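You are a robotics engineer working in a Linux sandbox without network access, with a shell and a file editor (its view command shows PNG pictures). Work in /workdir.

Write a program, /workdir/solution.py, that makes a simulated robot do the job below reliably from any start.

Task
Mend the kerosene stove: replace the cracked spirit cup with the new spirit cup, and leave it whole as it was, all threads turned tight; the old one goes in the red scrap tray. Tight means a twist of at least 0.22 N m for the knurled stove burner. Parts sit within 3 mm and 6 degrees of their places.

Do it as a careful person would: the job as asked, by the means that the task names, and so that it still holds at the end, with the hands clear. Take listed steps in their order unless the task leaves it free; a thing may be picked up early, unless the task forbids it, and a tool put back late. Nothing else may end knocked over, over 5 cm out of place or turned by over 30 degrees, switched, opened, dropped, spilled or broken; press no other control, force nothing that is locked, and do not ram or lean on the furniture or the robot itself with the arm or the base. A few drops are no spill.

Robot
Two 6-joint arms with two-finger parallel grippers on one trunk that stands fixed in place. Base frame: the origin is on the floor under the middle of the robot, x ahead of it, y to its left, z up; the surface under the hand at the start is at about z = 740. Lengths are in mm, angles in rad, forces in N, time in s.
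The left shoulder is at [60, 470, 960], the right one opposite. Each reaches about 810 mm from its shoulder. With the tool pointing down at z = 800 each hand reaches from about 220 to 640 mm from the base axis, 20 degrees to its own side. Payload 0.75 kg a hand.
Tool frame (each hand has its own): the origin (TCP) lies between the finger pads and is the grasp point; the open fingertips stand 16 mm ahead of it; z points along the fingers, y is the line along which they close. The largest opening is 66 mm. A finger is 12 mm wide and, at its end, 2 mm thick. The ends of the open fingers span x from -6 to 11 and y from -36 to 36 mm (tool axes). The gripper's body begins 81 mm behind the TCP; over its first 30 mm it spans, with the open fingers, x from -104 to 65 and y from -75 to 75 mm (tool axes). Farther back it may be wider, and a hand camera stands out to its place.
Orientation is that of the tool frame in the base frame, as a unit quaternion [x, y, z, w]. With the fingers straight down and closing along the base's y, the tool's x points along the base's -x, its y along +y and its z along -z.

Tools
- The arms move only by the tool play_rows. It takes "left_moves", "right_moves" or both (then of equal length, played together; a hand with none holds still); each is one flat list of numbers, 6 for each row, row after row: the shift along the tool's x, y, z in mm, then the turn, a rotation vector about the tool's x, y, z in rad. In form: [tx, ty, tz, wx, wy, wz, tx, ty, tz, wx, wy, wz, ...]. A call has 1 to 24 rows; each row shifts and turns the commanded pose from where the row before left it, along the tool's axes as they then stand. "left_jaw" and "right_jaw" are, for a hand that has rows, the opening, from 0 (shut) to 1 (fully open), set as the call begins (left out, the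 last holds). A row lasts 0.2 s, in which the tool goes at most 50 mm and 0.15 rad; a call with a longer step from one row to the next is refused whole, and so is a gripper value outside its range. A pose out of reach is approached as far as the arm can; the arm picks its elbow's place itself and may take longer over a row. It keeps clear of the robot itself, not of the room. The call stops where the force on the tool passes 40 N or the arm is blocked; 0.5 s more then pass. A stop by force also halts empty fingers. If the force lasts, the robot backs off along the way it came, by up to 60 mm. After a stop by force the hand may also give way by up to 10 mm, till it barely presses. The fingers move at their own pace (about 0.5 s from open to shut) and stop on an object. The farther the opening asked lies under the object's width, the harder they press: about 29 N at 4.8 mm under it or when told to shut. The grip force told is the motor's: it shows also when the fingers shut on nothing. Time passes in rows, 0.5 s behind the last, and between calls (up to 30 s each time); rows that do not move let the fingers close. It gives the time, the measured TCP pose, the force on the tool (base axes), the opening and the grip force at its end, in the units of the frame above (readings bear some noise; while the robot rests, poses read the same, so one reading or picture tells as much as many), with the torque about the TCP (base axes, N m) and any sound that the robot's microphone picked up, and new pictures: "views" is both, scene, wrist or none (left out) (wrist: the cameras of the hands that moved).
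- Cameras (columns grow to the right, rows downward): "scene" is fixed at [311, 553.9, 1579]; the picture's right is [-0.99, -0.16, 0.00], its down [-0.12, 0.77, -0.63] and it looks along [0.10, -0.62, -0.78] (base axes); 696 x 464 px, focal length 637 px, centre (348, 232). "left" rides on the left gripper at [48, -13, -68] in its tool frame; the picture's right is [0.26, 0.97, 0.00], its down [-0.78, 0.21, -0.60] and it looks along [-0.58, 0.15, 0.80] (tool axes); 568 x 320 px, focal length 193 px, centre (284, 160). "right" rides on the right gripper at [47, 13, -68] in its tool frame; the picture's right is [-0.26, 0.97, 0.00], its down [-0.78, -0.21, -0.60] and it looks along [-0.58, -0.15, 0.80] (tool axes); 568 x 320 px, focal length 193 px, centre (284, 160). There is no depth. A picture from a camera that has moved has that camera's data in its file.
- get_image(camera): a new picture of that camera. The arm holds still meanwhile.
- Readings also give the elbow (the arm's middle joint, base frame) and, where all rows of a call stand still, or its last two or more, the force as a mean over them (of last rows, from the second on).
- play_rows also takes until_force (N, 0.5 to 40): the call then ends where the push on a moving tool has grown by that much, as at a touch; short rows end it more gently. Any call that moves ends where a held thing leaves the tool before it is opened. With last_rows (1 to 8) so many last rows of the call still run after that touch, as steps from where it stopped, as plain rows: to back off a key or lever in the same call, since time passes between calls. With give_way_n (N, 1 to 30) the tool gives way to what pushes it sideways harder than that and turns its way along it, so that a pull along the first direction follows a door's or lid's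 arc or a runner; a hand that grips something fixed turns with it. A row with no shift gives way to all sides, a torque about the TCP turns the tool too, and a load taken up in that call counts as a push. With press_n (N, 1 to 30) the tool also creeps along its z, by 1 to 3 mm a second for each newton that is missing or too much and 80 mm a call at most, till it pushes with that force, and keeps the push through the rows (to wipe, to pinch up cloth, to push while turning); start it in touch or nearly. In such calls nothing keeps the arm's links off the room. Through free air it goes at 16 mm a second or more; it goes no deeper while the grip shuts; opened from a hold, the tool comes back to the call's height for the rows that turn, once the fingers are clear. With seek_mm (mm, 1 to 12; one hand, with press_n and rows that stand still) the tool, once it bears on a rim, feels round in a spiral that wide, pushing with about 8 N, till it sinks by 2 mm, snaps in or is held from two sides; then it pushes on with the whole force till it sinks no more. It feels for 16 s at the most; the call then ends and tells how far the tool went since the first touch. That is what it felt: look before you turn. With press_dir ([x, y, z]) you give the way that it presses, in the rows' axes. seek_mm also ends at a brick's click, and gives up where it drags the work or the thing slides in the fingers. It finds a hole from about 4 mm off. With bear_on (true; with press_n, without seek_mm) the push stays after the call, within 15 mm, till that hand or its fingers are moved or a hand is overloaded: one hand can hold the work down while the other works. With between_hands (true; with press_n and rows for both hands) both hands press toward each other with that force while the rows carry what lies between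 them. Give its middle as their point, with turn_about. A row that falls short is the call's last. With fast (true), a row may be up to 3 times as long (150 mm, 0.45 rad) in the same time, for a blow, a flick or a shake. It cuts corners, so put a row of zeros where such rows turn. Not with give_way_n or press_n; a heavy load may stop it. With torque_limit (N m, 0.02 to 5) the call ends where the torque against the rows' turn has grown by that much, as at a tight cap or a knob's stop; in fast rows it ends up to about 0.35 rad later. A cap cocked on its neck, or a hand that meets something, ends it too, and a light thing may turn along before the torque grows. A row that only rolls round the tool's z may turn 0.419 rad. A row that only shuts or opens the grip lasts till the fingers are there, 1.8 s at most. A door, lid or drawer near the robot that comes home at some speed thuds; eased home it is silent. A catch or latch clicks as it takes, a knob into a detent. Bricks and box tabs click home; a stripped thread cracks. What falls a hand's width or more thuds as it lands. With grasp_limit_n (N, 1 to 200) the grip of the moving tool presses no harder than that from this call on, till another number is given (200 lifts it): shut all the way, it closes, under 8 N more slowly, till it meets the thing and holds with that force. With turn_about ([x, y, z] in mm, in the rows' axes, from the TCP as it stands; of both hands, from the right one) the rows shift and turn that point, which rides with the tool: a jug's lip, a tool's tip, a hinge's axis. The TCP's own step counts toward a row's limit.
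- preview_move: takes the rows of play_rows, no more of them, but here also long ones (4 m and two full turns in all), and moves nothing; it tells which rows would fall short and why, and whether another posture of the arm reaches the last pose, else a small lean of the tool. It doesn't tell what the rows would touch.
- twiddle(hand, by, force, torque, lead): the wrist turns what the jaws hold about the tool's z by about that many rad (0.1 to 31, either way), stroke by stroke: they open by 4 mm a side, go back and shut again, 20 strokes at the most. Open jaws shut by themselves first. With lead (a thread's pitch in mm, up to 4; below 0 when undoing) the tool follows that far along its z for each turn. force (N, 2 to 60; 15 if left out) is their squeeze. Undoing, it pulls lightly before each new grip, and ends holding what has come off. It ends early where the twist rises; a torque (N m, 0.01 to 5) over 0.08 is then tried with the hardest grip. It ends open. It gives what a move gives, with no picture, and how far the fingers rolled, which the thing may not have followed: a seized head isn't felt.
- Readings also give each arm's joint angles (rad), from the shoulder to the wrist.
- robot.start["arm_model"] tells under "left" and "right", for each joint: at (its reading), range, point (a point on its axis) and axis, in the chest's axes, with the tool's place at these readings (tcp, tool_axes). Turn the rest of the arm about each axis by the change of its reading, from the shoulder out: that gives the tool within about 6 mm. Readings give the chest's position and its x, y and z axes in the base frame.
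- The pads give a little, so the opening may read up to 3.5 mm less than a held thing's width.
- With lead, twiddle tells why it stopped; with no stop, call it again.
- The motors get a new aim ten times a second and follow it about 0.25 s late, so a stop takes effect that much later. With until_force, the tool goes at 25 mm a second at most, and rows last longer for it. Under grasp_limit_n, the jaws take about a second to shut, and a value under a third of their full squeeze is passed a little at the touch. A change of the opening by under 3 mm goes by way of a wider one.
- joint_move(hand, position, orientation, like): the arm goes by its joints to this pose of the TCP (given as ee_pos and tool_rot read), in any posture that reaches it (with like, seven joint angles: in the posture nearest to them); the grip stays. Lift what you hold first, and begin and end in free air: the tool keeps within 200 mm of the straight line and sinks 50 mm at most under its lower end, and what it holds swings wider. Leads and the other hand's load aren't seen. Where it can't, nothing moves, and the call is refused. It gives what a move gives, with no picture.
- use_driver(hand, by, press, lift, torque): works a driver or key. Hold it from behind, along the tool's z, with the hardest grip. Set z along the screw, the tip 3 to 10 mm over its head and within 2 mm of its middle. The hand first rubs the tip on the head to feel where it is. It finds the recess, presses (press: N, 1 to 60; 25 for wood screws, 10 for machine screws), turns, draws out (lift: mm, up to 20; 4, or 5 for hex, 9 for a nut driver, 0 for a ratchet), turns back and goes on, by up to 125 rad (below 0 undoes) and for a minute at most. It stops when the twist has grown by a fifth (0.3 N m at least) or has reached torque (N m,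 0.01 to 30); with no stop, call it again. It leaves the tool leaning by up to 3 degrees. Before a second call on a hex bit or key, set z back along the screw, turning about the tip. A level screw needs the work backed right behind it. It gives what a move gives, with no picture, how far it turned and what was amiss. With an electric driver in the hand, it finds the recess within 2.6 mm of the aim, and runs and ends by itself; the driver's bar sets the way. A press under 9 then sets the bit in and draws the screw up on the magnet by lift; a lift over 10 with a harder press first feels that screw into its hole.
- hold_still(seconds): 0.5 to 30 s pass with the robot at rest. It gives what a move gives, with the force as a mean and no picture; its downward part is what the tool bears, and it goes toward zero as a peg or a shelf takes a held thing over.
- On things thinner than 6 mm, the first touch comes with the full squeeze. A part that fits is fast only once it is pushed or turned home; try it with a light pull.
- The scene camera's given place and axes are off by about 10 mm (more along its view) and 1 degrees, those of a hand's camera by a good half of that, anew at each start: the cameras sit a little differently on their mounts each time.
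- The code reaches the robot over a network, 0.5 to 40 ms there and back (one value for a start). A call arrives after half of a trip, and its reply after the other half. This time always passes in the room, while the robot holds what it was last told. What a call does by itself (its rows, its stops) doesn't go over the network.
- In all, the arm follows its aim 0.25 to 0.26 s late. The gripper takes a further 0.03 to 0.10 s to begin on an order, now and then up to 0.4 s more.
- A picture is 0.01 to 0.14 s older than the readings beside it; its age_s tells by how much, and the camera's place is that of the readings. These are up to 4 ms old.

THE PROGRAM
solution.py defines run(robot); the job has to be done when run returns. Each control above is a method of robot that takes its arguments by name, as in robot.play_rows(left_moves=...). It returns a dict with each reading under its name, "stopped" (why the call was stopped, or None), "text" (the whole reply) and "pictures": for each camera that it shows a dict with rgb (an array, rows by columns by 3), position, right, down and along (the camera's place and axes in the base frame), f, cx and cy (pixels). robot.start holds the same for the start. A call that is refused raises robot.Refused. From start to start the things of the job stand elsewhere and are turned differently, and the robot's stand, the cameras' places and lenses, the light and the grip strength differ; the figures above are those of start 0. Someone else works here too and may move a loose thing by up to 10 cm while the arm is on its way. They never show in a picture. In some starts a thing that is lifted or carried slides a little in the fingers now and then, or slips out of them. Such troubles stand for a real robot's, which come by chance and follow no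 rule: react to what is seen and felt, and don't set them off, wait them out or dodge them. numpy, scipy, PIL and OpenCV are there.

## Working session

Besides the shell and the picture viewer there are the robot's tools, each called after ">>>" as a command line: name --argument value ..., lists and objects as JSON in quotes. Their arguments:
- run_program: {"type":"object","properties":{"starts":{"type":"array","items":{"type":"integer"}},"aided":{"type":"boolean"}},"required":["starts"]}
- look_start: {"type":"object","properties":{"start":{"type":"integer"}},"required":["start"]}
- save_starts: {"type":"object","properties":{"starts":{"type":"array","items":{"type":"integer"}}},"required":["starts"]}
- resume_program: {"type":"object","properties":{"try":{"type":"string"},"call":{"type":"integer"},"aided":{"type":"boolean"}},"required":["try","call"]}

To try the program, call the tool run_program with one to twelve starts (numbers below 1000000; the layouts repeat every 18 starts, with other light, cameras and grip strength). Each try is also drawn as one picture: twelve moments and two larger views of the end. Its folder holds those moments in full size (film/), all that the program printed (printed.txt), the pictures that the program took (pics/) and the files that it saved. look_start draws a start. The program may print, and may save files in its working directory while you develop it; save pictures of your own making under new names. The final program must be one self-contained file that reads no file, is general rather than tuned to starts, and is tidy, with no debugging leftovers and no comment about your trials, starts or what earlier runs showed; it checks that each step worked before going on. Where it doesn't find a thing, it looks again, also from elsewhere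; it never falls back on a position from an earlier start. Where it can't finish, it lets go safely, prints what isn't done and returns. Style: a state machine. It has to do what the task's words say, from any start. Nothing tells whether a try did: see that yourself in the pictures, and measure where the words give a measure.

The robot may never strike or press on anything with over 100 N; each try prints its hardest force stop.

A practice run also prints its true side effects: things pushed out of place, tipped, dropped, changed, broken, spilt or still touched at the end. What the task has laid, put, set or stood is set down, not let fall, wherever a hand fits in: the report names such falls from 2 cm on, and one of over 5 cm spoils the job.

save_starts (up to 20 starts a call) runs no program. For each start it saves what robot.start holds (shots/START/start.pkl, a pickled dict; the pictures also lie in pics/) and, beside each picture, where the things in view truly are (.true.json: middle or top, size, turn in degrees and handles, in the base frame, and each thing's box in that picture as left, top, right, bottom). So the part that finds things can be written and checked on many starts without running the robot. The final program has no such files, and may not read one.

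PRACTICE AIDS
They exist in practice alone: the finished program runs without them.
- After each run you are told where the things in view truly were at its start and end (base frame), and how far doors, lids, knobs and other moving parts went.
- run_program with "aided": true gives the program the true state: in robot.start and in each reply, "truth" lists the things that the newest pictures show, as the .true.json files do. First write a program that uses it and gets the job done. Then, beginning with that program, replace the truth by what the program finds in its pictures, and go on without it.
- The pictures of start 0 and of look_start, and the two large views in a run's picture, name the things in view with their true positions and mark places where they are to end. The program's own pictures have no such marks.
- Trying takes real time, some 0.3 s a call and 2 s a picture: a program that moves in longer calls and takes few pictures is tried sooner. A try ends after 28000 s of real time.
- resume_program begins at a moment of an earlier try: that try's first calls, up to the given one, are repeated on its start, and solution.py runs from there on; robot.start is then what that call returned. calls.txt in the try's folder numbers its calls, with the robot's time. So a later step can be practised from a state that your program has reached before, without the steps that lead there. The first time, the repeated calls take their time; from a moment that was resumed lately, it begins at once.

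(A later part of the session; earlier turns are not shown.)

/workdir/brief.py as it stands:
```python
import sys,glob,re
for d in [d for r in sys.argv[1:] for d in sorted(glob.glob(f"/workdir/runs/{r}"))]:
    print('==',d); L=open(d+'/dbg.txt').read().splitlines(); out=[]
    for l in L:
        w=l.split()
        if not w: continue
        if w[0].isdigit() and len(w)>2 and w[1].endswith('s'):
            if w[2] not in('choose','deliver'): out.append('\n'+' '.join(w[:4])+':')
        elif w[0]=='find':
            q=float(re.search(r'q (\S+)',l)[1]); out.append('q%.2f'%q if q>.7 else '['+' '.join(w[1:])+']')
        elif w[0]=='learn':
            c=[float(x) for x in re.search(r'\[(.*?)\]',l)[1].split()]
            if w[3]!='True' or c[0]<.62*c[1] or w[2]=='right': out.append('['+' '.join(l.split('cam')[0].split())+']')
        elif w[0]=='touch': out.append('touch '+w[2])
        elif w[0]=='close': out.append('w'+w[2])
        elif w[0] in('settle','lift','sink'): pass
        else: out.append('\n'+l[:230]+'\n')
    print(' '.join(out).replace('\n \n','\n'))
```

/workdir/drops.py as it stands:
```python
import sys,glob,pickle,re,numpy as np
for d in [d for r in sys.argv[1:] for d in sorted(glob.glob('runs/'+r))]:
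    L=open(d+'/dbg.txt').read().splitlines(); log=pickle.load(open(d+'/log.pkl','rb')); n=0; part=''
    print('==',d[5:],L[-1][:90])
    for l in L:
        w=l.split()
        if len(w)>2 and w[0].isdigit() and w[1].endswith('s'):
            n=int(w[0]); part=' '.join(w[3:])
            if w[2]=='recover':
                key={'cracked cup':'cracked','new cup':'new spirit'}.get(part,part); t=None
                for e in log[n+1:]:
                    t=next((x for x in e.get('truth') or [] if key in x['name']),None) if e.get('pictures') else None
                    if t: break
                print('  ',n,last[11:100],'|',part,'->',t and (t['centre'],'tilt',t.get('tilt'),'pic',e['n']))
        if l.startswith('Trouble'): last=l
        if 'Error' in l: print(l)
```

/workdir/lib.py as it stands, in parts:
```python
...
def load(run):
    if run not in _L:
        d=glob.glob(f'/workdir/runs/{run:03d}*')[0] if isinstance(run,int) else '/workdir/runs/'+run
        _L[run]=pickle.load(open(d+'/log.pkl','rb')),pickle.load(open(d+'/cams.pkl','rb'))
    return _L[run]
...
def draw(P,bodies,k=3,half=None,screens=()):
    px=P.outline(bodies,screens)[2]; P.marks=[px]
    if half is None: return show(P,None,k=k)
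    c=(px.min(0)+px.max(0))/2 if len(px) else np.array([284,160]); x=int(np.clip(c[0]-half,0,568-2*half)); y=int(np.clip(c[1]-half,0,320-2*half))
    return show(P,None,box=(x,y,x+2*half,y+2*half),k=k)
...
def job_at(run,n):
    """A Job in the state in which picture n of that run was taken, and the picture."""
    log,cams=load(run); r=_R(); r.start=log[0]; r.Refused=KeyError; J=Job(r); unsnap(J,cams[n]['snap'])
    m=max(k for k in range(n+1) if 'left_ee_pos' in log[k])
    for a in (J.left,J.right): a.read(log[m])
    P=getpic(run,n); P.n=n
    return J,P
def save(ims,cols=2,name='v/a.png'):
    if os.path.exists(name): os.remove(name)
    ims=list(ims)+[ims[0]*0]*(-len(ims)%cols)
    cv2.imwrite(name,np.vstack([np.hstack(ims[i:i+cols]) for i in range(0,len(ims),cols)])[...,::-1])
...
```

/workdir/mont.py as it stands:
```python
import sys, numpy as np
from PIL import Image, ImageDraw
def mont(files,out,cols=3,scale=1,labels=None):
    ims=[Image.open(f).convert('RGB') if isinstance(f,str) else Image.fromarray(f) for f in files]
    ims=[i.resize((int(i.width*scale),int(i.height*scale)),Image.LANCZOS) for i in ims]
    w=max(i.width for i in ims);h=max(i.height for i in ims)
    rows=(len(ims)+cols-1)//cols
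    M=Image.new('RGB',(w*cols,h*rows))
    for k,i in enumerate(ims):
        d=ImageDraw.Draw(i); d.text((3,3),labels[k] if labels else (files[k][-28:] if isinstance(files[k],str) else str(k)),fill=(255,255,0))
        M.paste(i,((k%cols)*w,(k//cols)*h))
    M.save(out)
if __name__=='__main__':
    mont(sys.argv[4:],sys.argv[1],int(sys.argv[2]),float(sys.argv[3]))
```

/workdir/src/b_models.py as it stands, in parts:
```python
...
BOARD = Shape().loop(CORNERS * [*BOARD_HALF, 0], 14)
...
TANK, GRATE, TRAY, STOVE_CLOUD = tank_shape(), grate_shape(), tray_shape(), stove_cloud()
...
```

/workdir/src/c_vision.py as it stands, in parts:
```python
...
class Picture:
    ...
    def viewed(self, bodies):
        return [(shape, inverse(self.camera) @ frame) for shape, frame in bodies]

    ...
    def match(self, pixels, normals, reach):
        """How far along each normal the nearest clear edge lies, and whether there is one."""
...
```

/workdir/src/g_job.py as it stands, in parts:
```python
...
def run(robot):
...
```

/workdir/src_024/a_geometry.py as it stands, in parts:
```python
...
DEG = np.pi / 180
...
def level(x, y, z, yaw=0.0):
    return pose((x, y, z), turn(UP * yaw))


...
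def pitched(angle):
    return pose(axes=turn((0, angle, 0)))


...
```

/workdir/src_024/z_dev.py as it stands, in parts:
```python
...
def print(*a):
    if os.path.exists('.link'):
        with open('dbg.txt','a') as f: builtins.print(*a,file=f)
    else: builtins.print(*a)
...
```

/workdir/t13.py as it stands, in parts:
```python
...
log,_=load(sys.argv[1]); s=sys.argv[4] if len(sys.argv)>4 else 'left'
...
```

>>> run_program --starts '[100,101,102,103,104,105,106,107,108,109,110,111]'

```text
start 100: the program ran to its end; ended at 711 s after 471 calls; force stops 0; side effects: none; picture: runs/025_start100/film.png
truly, at the start (base frame, mm): new spirit cup middle [292.0, -91.0, 756.0], turned 157.0 degrees; steel wind collar middle [404.0, 130.0, 880.0], turned -90.0 degrees; perforated outer cap middle [404.0, 130.0, 886.0], turned -90.0 degrees; black pan grate middle [404.0, 130.0, 915.0], turned -90.0 degrees; knurled stove burner middle [404.0, 130.0, 859.0], turned -90.0 degrees; cracked spirit cup middle [404.0, 130.0, 840.0], turned -90.0 degrees; kero scrap top [444.0, -60.0, 753.0], turned -90.0 degrees; brass stove tank middle [409.0, 118.0, 833.0], turned -90.0 degrees; red scrap tray middle [444.0, -60.0, 763.0], turned -90.0 degrees; kerosene stove board middle [379.0, 130.0, 750.0], turned -90.0 degrees
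truly, at the end (base frame, mm): new spirit cup middle [401.0, 134.0, 840.0], turned 166.0 degrees; steel wind collar middle [400.0, 134.0, 880.0], turned -89.0 degrees; perforated outer cap middle [400.0, 134.0, 886.0], turned -89.0 degrees; black pan grate middle [401.0, 134.0, 915.0], turned -90.0 degrees; knurled stove burner middle [400.0, 135.0, 859.0], turned 158.0 degrees; cracked spirit cup middle [443.0, -53.0, 760.0], turned -58.0 degrees; kero scrap top [444.0, -60.0, 753.0], turned -90.0 degrees; teal pack towel middle [415.0, -612.0, 761.0], its own corners [[511.0, -531.0, 741.0], [486.0, -605.0, 741.0], [375.0, -714.0, 758.0], [432.0, -541.0, 747.0]], 22% lying open; brass stove tank middle [405.0, 123.0, 833.0], turned -90.0 degrees

start 101: the program ran to its end; ended at 789 s after 494 calls; force stops 0; side effects: none; picture: runs/025_start101/film.png
truly, at the start (base frame, mm): new spirit cup middle [288.0, 68.0, 756.0], turned 170.0 degrees; steel wind collar middle [404.0, 130.0, 880.0], turned -90.0 degrees; perforated outer cap middle [404.0, 130.0, 886.0], turned -90.0 degrees; black pan grate middle [404.0, 130.0, 915.0], turned -90.0 degrees; cracked spirit cup middle [404.0, 130.0, 840.0], turned -90.0 degrees; kero scrap top [345.0, -94.0, 753.0], turned -99.0 degrees; red scrap tray middle [345.0, -94.0, 763.0], turned -99.0 degrees; brass stove tank middle [409.0, 118.0, 833.0], turned -90.0 degrees; kerosene stove board middle [379.0, 130.0, 750.0], turned -90.0 degrees
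truly, at the end (base frame, mm): new spirit cup middle [402.0, 136.0, 840.0], turned -49.0 degrees; steel wind collar middle [402.0, 136.0, 880.0], turned -84.0 degrees; perforated outer cap middle [402.0, 136.0, 886.0], turned -86.0 degrees; black pan grate middle [402.0, 135.0, 915.0], turned -89.0 degrees; knurled stove burner middle [402.0, 135.0, 859.0], turned 62.0 degrees; cracked spirit cup middle [343.0, -92.0, 760.0], turned 92.0 degrees; kero scrap top [345.0, -95.0, 753.0], turned -99.0 degrees; teal pack towel middle [415.0, -612.0, 761.0], its own corners [[511.0, -531.0, 741.0], [486.0, -605.0, 741.0], [375.0, -714.0, 758.0], [432.0, -541.0, 747.0]], 22% lying open; brass stove tank middle [407.0, 123.0, 833.0], turned -89.0 degrees

start 102: the program ran to its end; ended at 798 s after 514 calls; force stops 0; side effects: none; picture: runs/025_start102/film.png
truly, at the start (base frame, mm): new spirit cup middle [288.0, -96.0, 756.0], turned 47.0 degrees; steel wind collar middle [404.0, 30.0, 880.0], turned -90.0 degrees; perforated outer cap middle [404.0, 30.0, 886.0], turned -90.0 degrees; black pan grate middle [404.0, 30.0, 915.0], turned -90.0 degrees; knurled stove burner middle [404.0, 30.0, 859.0], turned -90.0 degrees; cracked spirit cup middle [404.0, 30.0, 840.0], turned -90.0 degrees; kero scrap top [444.0, -160.0, 753.0], turned -90.0 degrees; brass stove tank middle [409.0, 18.0, 833.0], turned -90.0 degrees; kerosene stove board middle [379.0, 30.0, 750.0], turned -90.0 degrees; red scrap tray middle [444.0, -160.0, 763.0], turned -90.0 degrees; kerosene stove leaflet middle [685.0, 2.0, 873.0], turned -94.0 degrees
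truly, at the end (base frame, mm): new spirit cup middle [402.0, 34.0, 840.0], turned -105.0 degrees; steel wind collar middle [403.0, 34.0, 880.0], turned -89.0 degrees; perforated outer cap middle [404.0, 34.0, 886.0], turned -87.0 degrees; black pan grate middle [404.0, 35.0, 915.0], turned -90.0 degrees; cracked spirit cup middle [443.0, -161.0, 760.0], turned -59.0 degrees; kero scrap top [444.0, -160.0, 753.0], turned -90.0 degrees; red scrap tray middle [444.0, -160.0, 763.0], turned -90.0 degrees

start 103: the program ran to its end; ended at 598 s after 396 calls; force stops 0; side effects: none; picture: runs/025_start103/film.png
truly, at the start (base frame, mm): new spirit cup middle [331.0, 31.0, 756.0], turned -168.0 degrees; steel wind collar middle [404.0, 230.0, 880.0], turned -90.0 degrees; perforated outer cap middle [404.0, 230.0, 886.0], turned -90.0 degrees; black pan grate middle [404.0, 230.0, 915.0], turned -90.0 degrees; knurled stove burner middle [404.0, 230.0, 859.0], turned -90.0 degrees; cracked spirit cup middle [404.0, 230.0, 840.0], turned -90.0 degrees; kero scrap top [444.0, 40.0, 753.0], turned -90.0 degrees; red scrap tray middle [444.0, 40.0, 763.0], turned -90.0 degrees; brass stove tank middle [409.0, 218.0, 833.0], turned -90.0 degrees; kerosene stove board middle [379.0, 230.0, 750.0], turned -90.0 degrees; kerosene stove leaflet middle [656.0, 238.0, 873.0], turned -90.0 degrees
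truly, at the end (base frame, mm): new spirit cup middle [395.0, 235.0, 840.0], turned -169.0 degrees; steel wind collar middle [396.0, 235.0, 880.0], turned -86.0 degrees; perforated outer cap middle [395.0, 236.0, 886.0], turned -79.0 degrees; black pan grate middle [396.0, 235.0, 915.0], turned -90.0 degrees; knurled stove burner middle [395.0, 235.0, 859.0], turned 137.0 degrees; cracked spirit cup middle [456.0, 47.0, 760.0], turned -145.0 degrees; kero scrap top [448.0, 40.0, 753.0], turned -90.0 degrees; teal pack towel middle [415.0, -512.0, 761.0], its own corners [[511.0, -431.0, 741.0], [486.0, -505.0, 741.0], [375.0, -614.0, 758.0], [432.0, -441.0, 747.0]], 22% lying open; brass stove tank middle [400.0, 223.0, 833.0], turned -90.0 degrees; kerosene stove board middle [379.0, 230.0, 750.0], turned -90.0 degrees

start 104: the program ran to its end; ended at 746 s after 491 calls; force stops 0; side effects: none; picture: runs/025_start104/film.png
truly, at the start (base frame, mm): new spirit cup middle [340.0, -136.0, 756.0], turned 95.0 degrees; steel wind collar middle [404.0, 80.0, 880.0], turned -90.0 degrees; perforated outer cap middle [404.0, 80.0, 886.0], turned -90.0 degrees; black pan grate middle [404.0, 80.0, 915.0], turned -90.0 degrees; knurled stove burner middle [404.0, 80.0, 859.0], turned -90.0 degrees; cracked spirit cup middle [404.0, 80.0, 840.0], turned -90.0 degrees; kero scrap top [444.0, -110.0, 753.0], turned -90.0 degrees; brass stove tank middle [409.0, 68.0, 833.0], turned -90.0 degrees; kerosene stove board middle [379.0, 80.0, 750.0], turned -90.0 degrees; red scrap tray middle [444.0, -110.0, 763.0], turned -90.0 degrees; kerosene stove leaflet middle [681.0, 17.0, 873.0], turned -85.0 degrees
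truly, at the end (base frame, mm): new spirit cup middle [399.0, 85.0, 840.0], turned -108.0 degrees; steel wind collar middle [399.0, 86.0, 880.0], turned -88.0 degrees; perforated outer cap middle [399.0, 85.0, 886.0], turned -89.0 degrees; black pan grate middle [399.0, 85.0, 915.0], turned -89.0 degrees; knurled stove burner middle [399.0, 86.0, 859.0], turned 164.0 degrees; cracked spirit cup middle [456.0, -112.0, 760.0], turned 142.0 degrees; kero scrap top [452.0, -109.0, 753.0], turned -91.0 degrees; teal pack towel middle [415.0, -662.0, 761.0], its own corners [[511.0, -581.0, 741.0], [486.0, -655.0, 741.0], [375.0, -764.0, 758.0], [432.0, -591.0, 747.0]], 22% lying open

start 105: the program ran to its end; ended at 809 s after 529 calls; force stops 0; side effects: none; picture: runs/025_start105/film.png
truly, at the start (base frame, mm): new spirit cup middle [307.0, -100.0, 756.0], turned 3.0 degrees; steel wind collar middle [454.0, 130.0, 880.0], turned -90.0 degrees; perforated outer cap middle [454.0, 130.0, 886.0], turned -90.0 degrees; black pan grate middle [454.0, 130.0, 915.0], turned -90.0 degrees; knurled stove burner middle [454.0, 130.0, 859.0], turned -90.0 degrees; cracked spirit cup middle [454.0, 130.0, 840.0], turned -90.0 degrees; kero scrap top [456.0, -46.0, 753.0], turned 101.0 degrees; brass stove tank middle [458.0, 118.0, 833.0], turned -90.0 degrees; kerosene stove board middle [429.0, 130.0, 750.0], turned -90.0 degrees; red scrap tray middle [456.0, -46.0, 763.0], turned 101.0 degrees
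truly, at the end (base frame, mm): new spirit cup middle [452.0, 133.0, 840.0], turned 68.0 degrees; steel wind collar middle [451.0, 134.0, 880.0], turned -87.0 degrees; perforated outer cap middle [451.0, 133.0, 886.0], turned -90.0 degrees; black pan grate middle [452.0, 134.0, 915.0], turned -90.0 degrees; knurled stove burner middle [451.0, 133.0, 859.0], turned 143.0 degrees; cracked spirit cup middle [456.0, -46.0, 760.0], turned -55.0 degrees; kero scrap top [456.0, -46.0, 753.0], turned 101.0 degrees; teal pack towel middle [465.0, -612.0, 761.0], its own corners [[561.0, -531.0, 741.0], [536.0, -605.0, 741.0], [425.0, -714.0, 758.0], [482.0, -541.0, 747.0]], 22% lying open

start 106: the program ran to its end; ended at 773 s after 529 calls; force stops 0; side effects: none; picture: runs/025_start106/film.png
truly, at the start (base frame, mm): new spirit cup middle [366.0, -41.0, 756.0], turned -177.0 degrees; steel wind collar middle [454.0, 180.0, 880.0], turned -90.0 degrees; perforated outer cap middle [454.0, 180.0, 886.0], turned -90.0 degrees; black pan grate middle [454.0, 180.0, 915.0], turned -90.0 degrees; cracked spirit cup middle [454.0, 180.0, 840.0], turned -90.0 degrees; kero scrap top [494.0, -10.0, 753.0], turned -90.0 degrees; red scrap tray middle [494.0, -10.0, 763.0], turned -90.0 degrees; brass stove tank middle [458.0, 168.0, 833.0], turned -90.0 degrees; kerosene stove board middle [429.0, 180.0, 750.0], turned -90.0 degrees
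truly, at the end (base frame, mm): new spirit cup middle [453.0, 182.0, 840.0], turned 41.0 degrees; steel wind collar middle [453.0, 182.0, 880.0], turned -91.0 degrees; perforated outer cap middle [453.0, 182.0, 886.0], turned -91.0 degrees; black pan grate middle [454.0, 182.0, 915.0], turned -92.0 degrees; knurled stove burner middle [453.0, 182.0, 859.0], turned 139.0 degrees; cracked spirit cup middle [497.0, -9.0, 760.0], turned 136.0 degrees; kero scrap top [494.0, -10.0, 753.0], turned -90.0 degrees; teal pack towel middle [465.0, -562.0, 761.0], its own corners [[561.0, -481.0, 741.0], [536.0, -555.0, 741.0], [425.0, -664.0, 758.0], [482.0, -491.0, 747.0]], 22% lying open; brass stove tank middle [457.0, 170.0, 833.0], turned -92.0 degrees

start 107: the program ran to its end; ended at 631 s after 414 calls; force stops 0; side effects: none; picture: runs/025_start107/film.png
truly, at the start (base frame, mm): new spirit cup middle [333.0, 118.0, 756.0], turned 62.0 degrees; steel wind collar middle [454.0, 130.0, 880.0], turned -90.0 degrees; perforated outer cap middle [454.0, 130.0, 886.0], turned -90.0 degrees; black pan grate middle [454.0, 130.0, 915.0], turned -90.0 degrees; cracked spirit cup middle [454.0, 130.0, 840.0], turned -90.0 degrees; kero scrap top [443.0, -46.0, 753.0], turned -109.0 degrees; brass stove tank middle [459.0, 118.0, 833.0], turned -90.0 degrees; red scrap tray middle [443.0, -46.0, 763.0], turned -109.0 degrees; kerosene stove board middle [429.0, 130.0, 750.0], turned -90.0 degrees
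truly, at the end (base frame, mm): new spirit cup middle [450.0, 134.0, 840.0], turned 162.0 degrees; steel wind collar middle [450.0, 134.0, 880.0], turned -87.0 degrees; perforated outer cap middle [450.0, 135.0, 886.0], turned -87.0 degrees; black pan grate middle [449.0, 135.0, 915.0], turned -90.0 degrees; knurled stove burner middle [450.0, 134.0, 859.0], turned 158.0 degrees; cracked spirit cup middle [443.0, -45.0, 760.0], turned -73.0 degrees; kero scrap top [443.0, -46.0, 753.0], turned -109.0 degrees; teal pack towel middle [465.0, -612.0, 761.0], its own corners [[561.0, -531.0, 741.0], [536.0, -605.0, 741.0], [425.0, -714.0, 758.0], [482.0, -541.0, 747.0]], 22% lying open

start 108: the program ran to its end; ended at 726 s after 479 calls; force stops 0; side effects: none; picture: runs/025_start108/film.png
truly, at the start (base frame, mm): new spirit cup middle [343.0, -71.0, 756.0], turned -125.0 degrees; steel wind collar middle [404.0, 130.0, 880.0], turned -90.0 degrees; perforated outer cap middle [404.0, 130.0, 886.0], turned -90.0 degrees; black pan grate middle [404.0, 130.0, 915.0], turned -90.0 degrees; knurled stove burner middle [404.0, 130.0, 859.0], turned -90.0 degrees; cracked spirit cup middle [404.0, 130.0, 840.0], turned -90.0 degrees; kero scrap top [444.0, -60.0, 753.0], turned -90.0 degrees; brass stove tank middle [409.0, 118.0, 833.0], turned -90.0 degrees; red scrap tray middle [444.0, -60.0, 763.0], turned -90.0 degrees; kerosene stove board middle [379.0, 130.0, 750.0], turned -90.0 degrees
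truly, at the end (base frame, mm): new spirit cup middle [400.0, 133.0, 840.0], turned -77.0 degrees; steel wind collar middle [401.0, 133.0, 880.0], turned -88.0 degrees; perforated outer cap middle [401.0, 133.0, 886.0], turned -80.0 degrees; black pan grate middle [401.0, 133.0, 915.0], turned -90.0 degrees; knurled stove burner middle [401.0, 133.0, 859.0], turned 144.0 degrees; cracked spirit cup middle [444.0, -58.0, 760.0], turned -57.0 degrees; kero scrap top [444.0, -61.0, 753.0], turned -90.0 degrees; teal pack towel middle [415.0, -612.0, 761.0], its own corners [[511.0, -531.0, 741.0], [486.0, -605.0, 741.0], [375.0, -714.0, 758.0], [432.0, -541.0, 747.0]], 22% lying open; brass stove tank middle [405.0, 121.0, 833.0], turned -90.0 degrees

start 109: the program ran to its end; ended at 665 s after 448 calls; force stops 0; side effects: none; picture: runs/025_start109/film.png
truly, at the start (base frame, mm): new spirit cup middle [316.0, 118.0, 756.0], turned 47.0 degrees; steel wind collar middle [454.0, 230.0, 880.0], turned -90.0 degrees; perforated outer cap middle [454.0, 230.0, 886.0], turned -90.0 degrees; black pan grate middle [454.0, 230.0, 915.0], turned -90.0 degrees; knurled stove burner middle [454.0, 230.0, 859.0], turned -90.0 degrees; cracked spirit cup middle [454.0, 230.0, 840.0], turned -90.0 degrees; kero scrap top [447.0, 47.0, 753.0], turned 86.0 degrees; teal pack towel middle [465.0, -512.0, 761.0], its own corners [[561.0, -431.0, 741.0], [536.0, -505.0, 741.0], [425.0, -614.0, 758.0], [482.0, -441.0, 747.0]], 22% lying open; brass stove tank middle [459.0, 218.0, 833.0], turned -90.0 degrees; kerosene stove board middle [429.0, 230.0, 750.0], turned -90.0 degrees; red scrap tray middle [447.0, 47.0, 763.0], turned 86.0 degrees
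truly, at the end (base frame, mm): new spirit cup middle [453.0, 230.0, 840.0], turned 56.0 degrees; steel wind collar middle [453.0, 230.0, 880.0], turned -90.0 degrees; perforated outer cap middle [453.0, 230.0, 886.0], turned -81.0 degrees; black pan grate middle [453.0, 230.0, 915.0], turned -90.0 degrees; knurled stove burner middle [453.0, 231.0, 859.0], turned 140.0 degrees; cracked spirit cup middle [446.0, 46.0, 760.0], turned -90.0 degrees; kero scrap top [447.0, 46.0, 753.0], turned 86.0 degrees; teal pack towel middle [465.0, -512.0, 761.0], its own corners [[561.0, -431.0, 741.0], [536.0, -505.0, 741.0], [425.0, -614.0, 758.0], [482.0, -441.0, 747.0]], 22% lying open; brass stove tank middle [457.0, 219.0, 833.0], turned -90.0 degrees; kerosene stove board middle [429.0, 230.0, 750.0], turned -90.0 degrees

start 110: the program ran to its end; ended at 3099 s after 1582 calls; force stops 0; side effects: none; picture: runs/025_start110/film.png
truly, at the start (base frame, mm): new spirit cup middle [318.0, -124.0, 756.0], turned -145.0 degrees; steel wind collar middle [454.0, 80.0, 880.0], turned -90.0 degrees; perforated outer cap middle [454.0, 80.0, 886.0], turned -90.0 degrees; black pan grate middle [454.0, 80.0, 915.0], turned -90.0 degrees; cracked spirit cup middle [454.0, 80.0, 840.0], turned -90.0 degrees; kero scrap top [494.0, -110.0, 753.0], turned -90.0 degrees; brass stove tank middle [458.0, 68.0, 833.0], turned -90.0 degrees; kerosene stove board middle [429.0, 80.0, 750.0], turned -90.0 degrees; red scrap tray middle [494.0, -110.0, 763.0], turned -90.0 degrees
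truly, at the end (base frame, mm): new spirit cup middle [426.0, 74.0, 840.0], turned -46.0 degrees; steel wind collar middle [403.0, -20.0, 760.0], turned 22.0 degrees; perforated outer cap middle [425.0, 74.0, 884.0], turned 152.0 degrees; black pan grate middle [426.0, 74.0, 915.0], turned -40.0 degrees; knurled stove burner middle [426.0, 74.0, 859.0], turned -167.0 degrees; cracked spirit cup middle [502.0, -109.0, 760.0], turned -61.0 degrees; kero scrap top [498.0, -112.0, 753.0], turned -92.0 degrees

start 111: the program ran to its end; ended at 681 s after 459 calls; force stops 0; side effects: none; picture: runs/025_start111/film.png
truly, at the start (base frame, mm): new spirit cup middle [302.0, -50.0, 756.0], turned -7.0 degrees; steel wind collar middle [454.0, 180.0, 880.0], turned -90.0 degrees; perforated outer cap middle [454.0, 180.0, 886.0], turned -90.0 degrees; black pan grate middle [454.0, 180.0, 915.0], turned -90.0 degrees; knurled stove burner middle [454.0, 180.0, 859.0], turned -90.0 degrees; cracked spirit cup middle [454.0, 180.0, 840.0], turned -90.0 degrees; kero scrap top [494.0, -10.0, 753.0], turned -90.0 degrees; brass stove tank middle [458.0, 168.0, 833.0], turned -90.0 degrees; kerosene stove board middle [429.0, 180.0, 750.0], turned -90.0 degrees; red scrap tray middle [494.0, -10.0, 763.0], turned -90.0 degrees
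truly, at the end (base frame, mm): new spirit cup middle [449.0, 183.0, 840.0], turned -8.0 degrees; steel wind collar middle [449.0, 184.0, 880.0], turned -90.0 degrees; perforated outer cap middle [449.0, 184.0, 886.0], turned -90.0 degrees; black pan grate middle [450.0, 184.0, 915.0], turned -91.0 degrees; knurled stove burner middle [449.0, 184.0, 859.0], turned 139.0 degrees; cracked spirit cup middle [496.0, -17.0, 760.0], turned -90.0 degrees; kero scrap top [494.0, -10.0, 753.0], turned -90.0 degrees; teal pack towel middle [465.0, -562.0, 761.0], its own corners [[561.0, -481.0, 741.0], [536.0, -555.0, 741.0], [425.0, -664.0, 758.0], [482.0, -491.0, 747.0]], 22% lying open; brass stove tank middle [454.0, 172.0, 833.0], turned -91.0 degrees; kerosene stove board middle [429.0, 180.0, 750.0], turned -90.0 degrees
```

```bash
cd /workdir; for d in runs/025*; do echo $d $(grep -c Trouble $d/dbg.txt) $(grep tighten $d/dbg.txt | awk '{printf "%.2f ",$3}') $(tail -1 $d/dbg.txt | cut -c1-100); done; grep Trouble runs/025_start10*/dbg.txt runs/025_start111/dbg.txt| cut -c1-170;  python3 brief.py 025_start110 | cut -c1-330 | head -48
```

```text
runs/025_start100 0 0.36 The stove is mended and the cracked cup lies in the tray.
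runs/025_start101 1 0.37 The stove is mended and the cracked cup lies in the tray.
runs/025_start102 2 0.41 The stove is mended and the cracked cup lies in the tray.
runs/025_start103 0 0.38 The stove is mended and the cracked cup lies in the tray.
runs/025_start104 0 0.40 The stove is mended and the cracked cup lies in the tray.
runs/025_start105 2 0.38 The stove is mended and the cracked cup lies in the tray.
runs/025_start106 0 0.35 The stove is mended and the cracked cup lies in the tray.
runs/025_start107 0 0.38 The stove is mended and the cracked cup lies in the tray.
runs/025_start108 0 0.36 The stove is mended and the cracked cup lies in the tray.
runs/025_start109 0 0.38 The stove is mended and the cracked cup lies in the tray.
runs/025_start110 11 0.36 The stove is mended and the cracked cup lies in the tray.
runs/025_start111 0 0.34 The stove is mended and the cracked cup lies in the tray.
runs/025_start101/dbg.txt:Trouble in unscrew: the burner has not risen off its thread
runs/025_start102/dbg.txt:Trouble in put_aside: stopped in row 4 (left hand): the held thing left the tool; the commanded pose is now the measured one
runs/025_start102/dbg.txt:Trouble in fit: something keeps the left hand from its place
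runs/025_start105/dbg.txt:Trouble in pick_up: something keeps the right hand from its place
runs/025_start105/dbg.txt:Trouble in fit: stopped in row 7 (left hand): the held thing left the tool; the commanded pose is now the measured one
== /workdir/runs/025_start110

0 0s survey_bench None: 
3 7s look_round None: [learn 5 left False [ 91 360 39 158 46 52] [450.08 77.27 -3.09]] q0.87 [11 new cup 6 q 0.00 [442.6 109.1 749. ] lean 0.0 yaw -0.0] q0.89 [17 new cup 1 q 0.69 [ 313.4 -127.9 749.4] lean 1.1 yaw -0.1] [17 new cup 8 q 0.65 [ 313.3 -127.8 749.5] lean 1.1 yaw -0.1] 
17 33s take_off grate: [learn 20 left True [ 62 110 41 43] [450.57 76.27 -0.12]] q0.78 w3.5 
30 51s put_aside grate: q0.86 touch -1.5 q0.81 
41 67s take_off outer: q0.76 w34.6 
52 85s put_aside outer: q0.92 touch -1.4 q0.90 
62 98s take_off inner: q0.92 w22.1 
70 110s put_aside inner: q0.98 touch -1.6 q0.86 
81 124s take_off wind: q0.82 w56.3 
90 138s put_aside wind: q0.82 touch -1.5 q0.89 
100 152s unscrew burner: w36.8 w36.8 w36.8 w36.8 q0.84 
145 237s take_off burner: q0.81 w36.8 
153 248s put_aside burner: q0.74 touch -0.1 [163 burner 1 q 0.68 [340.3 204.1 748.9] lean 0.6 yaw 75.1] [163 burner 7 q 0.67 [340.2 204.2 748.8] lean 0.3 yaw 0.0] 
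163 263s take_off cracked: [167 cracked cup 1 q 0.62 [450.1 76.4 832.3] lean 0.6 yaw -0.3] w48.3 
179 284s scrap cracked: 
179 284s put_aside cracked: q0.76 touch 1.1 q0.73 q0.71 
189 298s pick_up cracked: [learn 194 right True [46 46 36 44] [449.44 76.81 -0.3 ]] [197 cracked cup 1 q 0.69 [309.2 47.5 749. ] lean 2.6 yaw -60.0] [197 cracked cup 11 q 0.68 [309.3 47.5 749.3] lean 2.5 yaw 0.1] w48.3 
206 330s scrap cracked: q0.76 q0.98 touch 0.5 [219 cracked cup 1 q 0.69 [ 492.1 -110.8 751.9] lean 0.6 yaw 30.0] [219 cracked cup 8 q 0.52 [ 491.7 -110.7 750.5] lean 2.6 yaw -0.3] 
219 348s pick_up new: [224 new cup 1 q 0.66 [ 314.4 -131.3 749. ] lean 0.4 yaw 0.0] [224 new cup 9 q 0.70 [ 312.4 -129.6 750.5] lean 1.0 yaw 0.0] w48.3 
243 385s put_aside new: [247 new cup 29 q 0.66 [ 8.3 0.9 20.1] lean 162.1 yaw -177.5] touch -0.0 [254 new cup 1 q 0.66 [307.6 78.8 748.9] lean 0.7 yaw 9.9] [254 new cup 15 q 0.68 [307.2 78.9 749.2] lean 0.5 yaw -0.0] 
254 398s pick_up new: [258 new cup 1 q 0.65 [307.5 77.4 744.9] lean 0.1 yaw 9.9] [258 new cup 9 q 0.52 [307.5 78.4 746.1] lean 1.2 yaw -0.1] 
Trouble in pick_up: something keeps the left hand from its place
264 410s recover new: 
267 413s locate new: q0.87 q0.74 q0.71 
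273 422s pick_up new: [276 new cup 1 q 0.63 [307.6 71.6 748.8] lean 0.4 yaw 9.9] [276 new cup 9 q 0.63 [307.9 72. 748.9] lean 0.6 yaw 0.0] 
Trouble in pick_up: the fingers have missed the new cup
286 439s recover new: 
289 443s locate new: [292 new cup 1 q 0.03 [307.6 71.7 749. ] lean 0.0 yaw 9.9] q0.92 q0.74 q0.71 
295 452s pick_up new: q0.72 [298 new cup 12 q 0.62 [318.2 -12.3 746.1] lean 0.5 yaw 0.1] w49.0 
308 469s fit new: [312 new cup 29 q 0.55 [ 4.2 -0.1 17.9] lean 177.8 yaw -70.1] touch -0.1 
324 491s locate new: [328 new cup 1 q 0.66 [449.8 76.5 832.1] lean 0.8 yaw 40.1] 
328 494s pick_up burner: [332 burner 1 q 0.67 [340.5 204. 748.4] lean 0.5 yaw 75.0] [332 burner 6 q 0.62 [340.5 204. 748.2] lean 0.6 yaw 0.0] w36.8 
337 509s fit burner: q0.84 
Trouble in fit: the burner doesn't go down on its seat
347 524s recover burner: 
348 528s fit burner: q0.87 touch 4.5 
364 546s locate burner: q0.74 
367 548s screw_in burner: w36.8 w36.8 w36.5 w36.5 
   STOP 406 stopped in row 20 (left hand): the torque grew by the amount asked; the commanded pose is now the measured one
    tighten 418 0.365 [-2.37  1.77 19.09] [0.07 0.07 0.06 0.1  0.06 0.05 0.1  0.09]
 q0.73 
423 648s pick_up wind: q0.86 w56.3 
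432 661s fit wind: q0.73 touch -0.3 
447 685s locate wind: q0.80 
450 686s pick_up inner: q0.91 w21.8 
462 702s fit inner: q1.01 touch -1.0 
```

```bash
cd /workdir; python3 brief.py 025_start110 | cut -c1-260 | sed -n 49,72p; python3 drops.py 025_start110 | cut -c1-170; grep -A9 '^254 .*pick_up' runs/025_start110/dbg.txt | cut -c1-200;  grep -A9 '^273 .*pick_up' runs/025_start110/dbg.txt | cut -c1-200; cat t13.py
```

```text
484 730s locate inner: q0.93 
486 730s pick_up outer: q0.96 w34.6 
498 745s fit outer: q0.76 touch -0.4 
517 772s locate outer: [520 outer cap 1 q 0.27 [447.4 78.3 869.8] lean 1.2 yaw 9.9] [523 outer cap 119 q 0.34 [454.5 71.9 909.5] lean 102.6 yaw -120.9] [531 outer cap 1 q 0.03 [448.2 78. 749. ] lean 0.0 yaw -0.1] [531 outer cap 620 q 0.65 [525.7 181.9 767.1] l
Trouble in locate: the outer cap is not to be seen
628 1045s recover outer: 
631 1050s locate outer: [learn 634 left False [21 95 37 38] [448.16 78.05 -0.14]] [640 outer cap 1 q 0.03 [418. 63. 870.2] lean 0.0 yaw -0.1] [643 outer cap 119 q 0.23 [411.6 60.8 901.4] lean 92.5 yaw -61.6] [651 outer cap 1 q 0.03 [418. 63. 749.] lean 0.0 yaw
Trouble in locate: the outer cap is not to be seen
743 1314s recover outer: 
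746 1319s locate outer: [749 outer cap 1 q 0.03 [418. 63. 870.2] lean 0.0 yaw 48.7] [752 outer cap 119 q 0.29 [417.9 40.5 889.2] lean 79.3 yaw 136.9] [760 outer cap 1 q 0.03 [418. 63. 749.] lean 0.0 yaw 48.7] [760 outer cap 680 q 0.59 [278. 178.2 766.4] lean 8
Trouble in locate: the outer cap is not to be seen
856 1577s recover outer: 
859 1581s locate outer: [862 outer cap 1 q 0.03 [418. 63. 870.2] lean 0.0 yaw 48.7] [865 outer cap 119 q 0.33 [421.2 45.3 906.6] lean 63.1 yaw -8.1] [873 outer cap 1 q 0.03 [418. 63. 749.] lean 0.0 yaw 48.7] [873 outer cap 660 q 0.52 [374.8 -16.4 781.2] lean 1
Trouble in locate: the outer cap is not to be seen
971 1836s recover outer: 
974 1841s locate outer: [977 outer cap 1 q 0.03 [418. 63. 870.2] lean 0.0 yaw 48.7] [980 outer cap 119 q 0.24 [401.1 57.7 880.6] lean 67.1 yaw -106.9] [989 outer cap 1 q 0.03 [418. 63. 749.] lean 0.0 yaw 48.7] [989 outer cap 640 q 0.62 [403. -13.8 767.1] lean 
Trouble in locate: the outer cap is not to be seen
1082 2099s recover outer: 
1085 2104s locate outer: [1088 outer cap 1 q 0.03 [417.9 63. 870.2] lean 0.0 yaw 48.7] [1091 outer cap 119 q 0.22 [391.8 60.3 879.3] lean 66.1 yaw -74.7] [1099 outer cap 1 q 0.03 [417.9 63. 749. ] lean 0.0 yaw 48.7] [1099 outer cap 660 q 0.57 [403.6 -12.1 766.
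Trouble in locate: the outer cap is not to be seen
1193 2362s recover outer: 
1196 2367s locate outer: [1199 outer cap 1 q 0.03 [417.9 63. 870.2] lean 0.0 yaw 48.7] [1202 outer cap 119 q 0.29 [423.8 48.1 898.4] lean 63.3 yaw -17.8] [1211 outer cap 1 q 0.03 [417.9 63. 749. ] lean 0.0 yaw 48.7] [1211 outer cap 680 q 0.61 [423.8 -42.8 780.
1220 2419s pick_up outer: q0.85 
Trouble in pick_up: something keeps the right hand from its place
== 025_start110 The stove is mended and the cracked cup lies in the tray.
   264 pick_up: something keeps the left hand from its place | new cup -> None
   286 pick_up: the fingers have missed the new cup | new cup -> None
   347 fit: the burner doesn't go down on its seat | burner -> None
   628 locate: the outer cap is not to be seen | outer cap -> None
   743 locate: the outer cap is not to be seen | outer cap -> None
   856 locate: the outer cap is not to be seen | outer cap -> None
   971 locate: the outer cap is not to be seen | outer cap -> None
   1082 locate: the outer cap is not to be seen | outer cap -> None
   1193 locate: the outer cap is not to be seen | outer cap -> None
   1230 pick_up: something keeps the right hand from its place | outer cap -> None
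   1332 locate: the outer cap is not to be seen | outer cap -> None
254 398s pick_up new cup
    find 258 new cup 1 q 0.65 [307.5  77.4 744.9] lean 0.1 yaw 9.9
    find 258 new cup 9 q 0.52 [307.5  78.4 746.1] lean 1.2 yaw -0.1
    settle 262 [ 0.7  0.4  2.8 -0.1  0.2 -0.1]
Trouble in pick_up: something keeps the left hand from its place
264 410s recover new cup
267 413s locate new cup
    find 270 new cup 1 q 0.87 [308.   81.2 748.7] lean 0.2 yaw 9.9
    find 273 new cup 1 q 0.74 [307.8  80.9 747.7] lean 0.6 yaw 9.9
    find 273 new cup 12 q 0.71 [307.3  80.8 748.5] lean 0.5 yaw 0.0
273 422s pick_up new cup
    find 276 new cup 1 q 0.63 [307.6  71.6 748.8] lean 0.4 yaw 9.9
    find 276 new cup 9 q 0.63 [307.9  72.  748.9] lean 0.6 yaw 0.0
    settle 282 [-0.2  0.5  2.5  0.1  0.2 -0.2]
    settle 285 [ 0.4 -0.2  0.2 -0.2  0.1  0.2]
Trouble in pick_up: the fingers have missed the new cup
286 439s recover new cup
289 443s locate new cup
    find 292 new cup 1 q 0.03 [307.6  71.7 749. ] lean 0.0 yaw 9.9
    find 292 new cup 12 q 0.92 [319.1  -9.4 748. ] lean 0.6 yaw 0.0
from lib import *
import sys
log,_=load(sys.argv[1]); s=sys.argv[4] if len(sys.argv)>4 else 'left'
for n in range(int(sys.argv[2]),int(sys.argv[3])):
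    d=log[n]
    if d['call']=='get_image': print(n,'pic',[(k.split()[-1],v['centre'],v['yaw'],v.get('tilt')) for k,v in truth(d).items() if any(q in k for q in (sys.argv[5:] or ['tank','burner']))]); continue
    m=np.array(d['args'][s+'_moves']).reshape(-1,6)
    print(n,d['time_s'],len(m),m.sum(0).round(2),d[s+'_ee_pos'],d.get(s+'_mean force',d[s+'_ft_force']),d[s+'_torque'][2],d[s+'_joint angles'][6],d[s+'_gripper_width'])
```

```bash
cd /workdir; cat >> lib.py <<'E'
import re
def found(run,n,half=60,k=2,which=0,plain=False):
    """Picture n with the logged fit drawn in."""
    J,P=job_at(run,n); L=[m for l in open(f'/workdir/runs/{run}/dbg.txt') if (m:=re.match(rf'\s+find {n} (.*) (\d+) q (\S+) \[(.*)\] lean (\S+) yaw (\S+)',l))]; m=L[which]
    t=[t for t in J.bench.things if t.name==m[1]][0]; f=level(*map(float,m[4].split()),float(m[6])*DEG)@pitched(float(m[5])*DEG*(float(m[5])>8))
    if m[2]=='29': f=P.c['tool']@f
    im=np.ascontiguousarray(draw(P,P.viewed([(t.shape,f)]),k=k,half=half)); cv2.putText(im,f"{run[9:]}/{n} q{m[3]}",(3,14),0,.5,(0,255,255)); return im
E
python3 - <<'E'
from lib import *
r='025_start110'
save([found(r,n,50,3) for n in (44,520,258,276,224,298)],3)
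E
```

```text
(no output)
```

View /workdir/v/a.png

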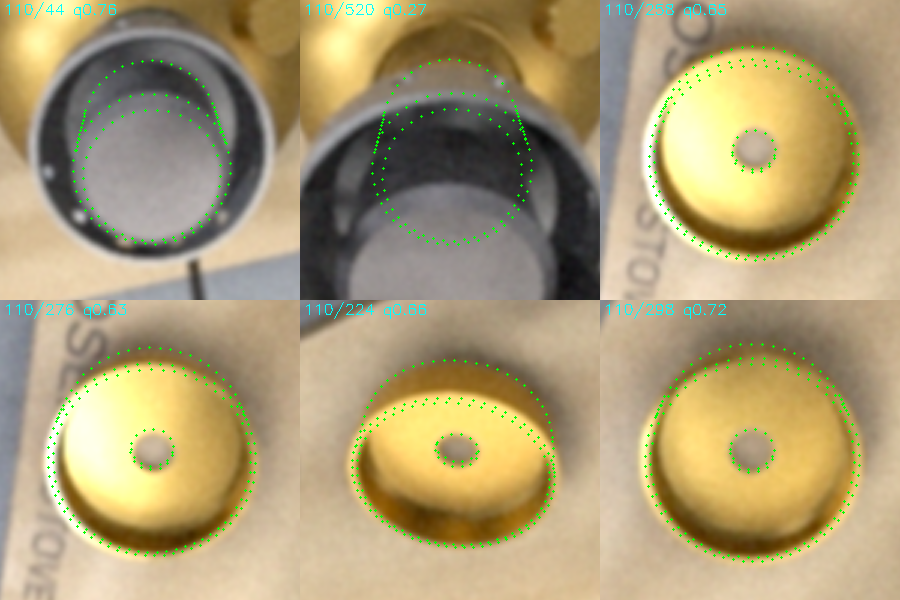

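```bash
cd /workdir; python3 t13.py 025_start110 512 524; grep -A3 '^517 .*locate' runs/025_start110/dbg.txt | cut -c1-150; python3 - <<'E'
from lib import *
r='025_start110'; log=load(r)[0]
print([(n,log[n]['pictures']['left'].get('age_s'),log[n]['pictures']['left']['position']) for n in (44,258,276,520)])
ims=[]
for n in (520,523,634,640):
    J,P=job_at(r,n); ims.append(draw(P,P.viewed([(TANK,J.bench.stove),(BOARD,J.bench.board)]),k=1))
save(ims)
E
```

```text
512 765.4 6 [ 1.95  0.11 17.5  -0.01  0.03  0.  ] [454.4, 78.8, 901.3] [1.78, -1.8, 4.71] 0.04 0.213 34.6
513 766.7 4 [ 0.55  0.03  4.99 -0.    0.01  0.  ] [454.6, 78.5, 901.3] [-6.53, 6.93, 5.2] 0.08 0.211 34.6
514 768.0 4 [ 0.55  0.03  4.99 -0.    0.01  0.  ] [454.8, 78.4, 901.1] [2.94, -2.46, 13.24] 0.06 0.211 34.6
515 769.0 2 [ -4.22  -0.4  -22.6    0.01  -0.04  -0.01] [454.8, 78.6, 901.3] [4.9, -3.9, -1.2] -0.06 0.211 34.6
516 769.9 2 [0. 0. 0. 0. 0. 0.] [454.8, 78.6, 901.4] [4.15, -3.63, -1.22] -0.1 0.211 42.2
517 772.0 8 [ -1.6    0.39 -49.05   0.    -0.02  -0.  ] [455.4, 78.1, 944.2] [0.4, 0.2, -4.1] -0.05 0.213 42.6
518 772.8 1 [ 0.01  0.22  4.05 -0.    0.01 -0.  ] [455.6, 78.0, 947.9] [-4.2, 4.3, -4.0] -0.1 0.218 42.9
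519 773.7 2 [ 3.47  1.25 -4.13  0.    0.    0.01] [454.0, 78.0, 946.7] [9.7, -10.6, 1.0] 0.09 0.208 43.5
520 pic []
521 775.5 3 [  6.03   0.38 -43.18   0.    -0.01  -0.01] [448.7, 84.6, 986.4] [1.1, -1.2, -3.7] -0.04 0.208 43.5
522 778.0 10 [20.54 15.24  5.32  0.    0.01  1.05] [448.2, 107.4, 985.3] [3.3, -3.6, -1.5] 0.04 -0.866 43.8
523 pic []
517 772s locate outer cap
    learn 520 left True [146 200  30  37] [448.16  78.05  -0.14] cam [ 0.   0.  -0.1  0.  -0.  -0. ]
    find 520 outer cap 1 q 0.27 [447.4  78.3 869.8] lean 1.2 yaw 9.9
    find 523 outer cap 119 q 0.34 [454.5  71.9 909.5] lean 102.6 yaw -120.9
[(44, 0.045, array([ 408.9,   90.9, 1016. ])), (258, 0.039, array([301.9, 125.5, 880.9])), (276, 0.044, array([301.6, 126.8, 881.1])), (520, 0.03, array([ 407.3,   93.4, 1013.6]))]
```

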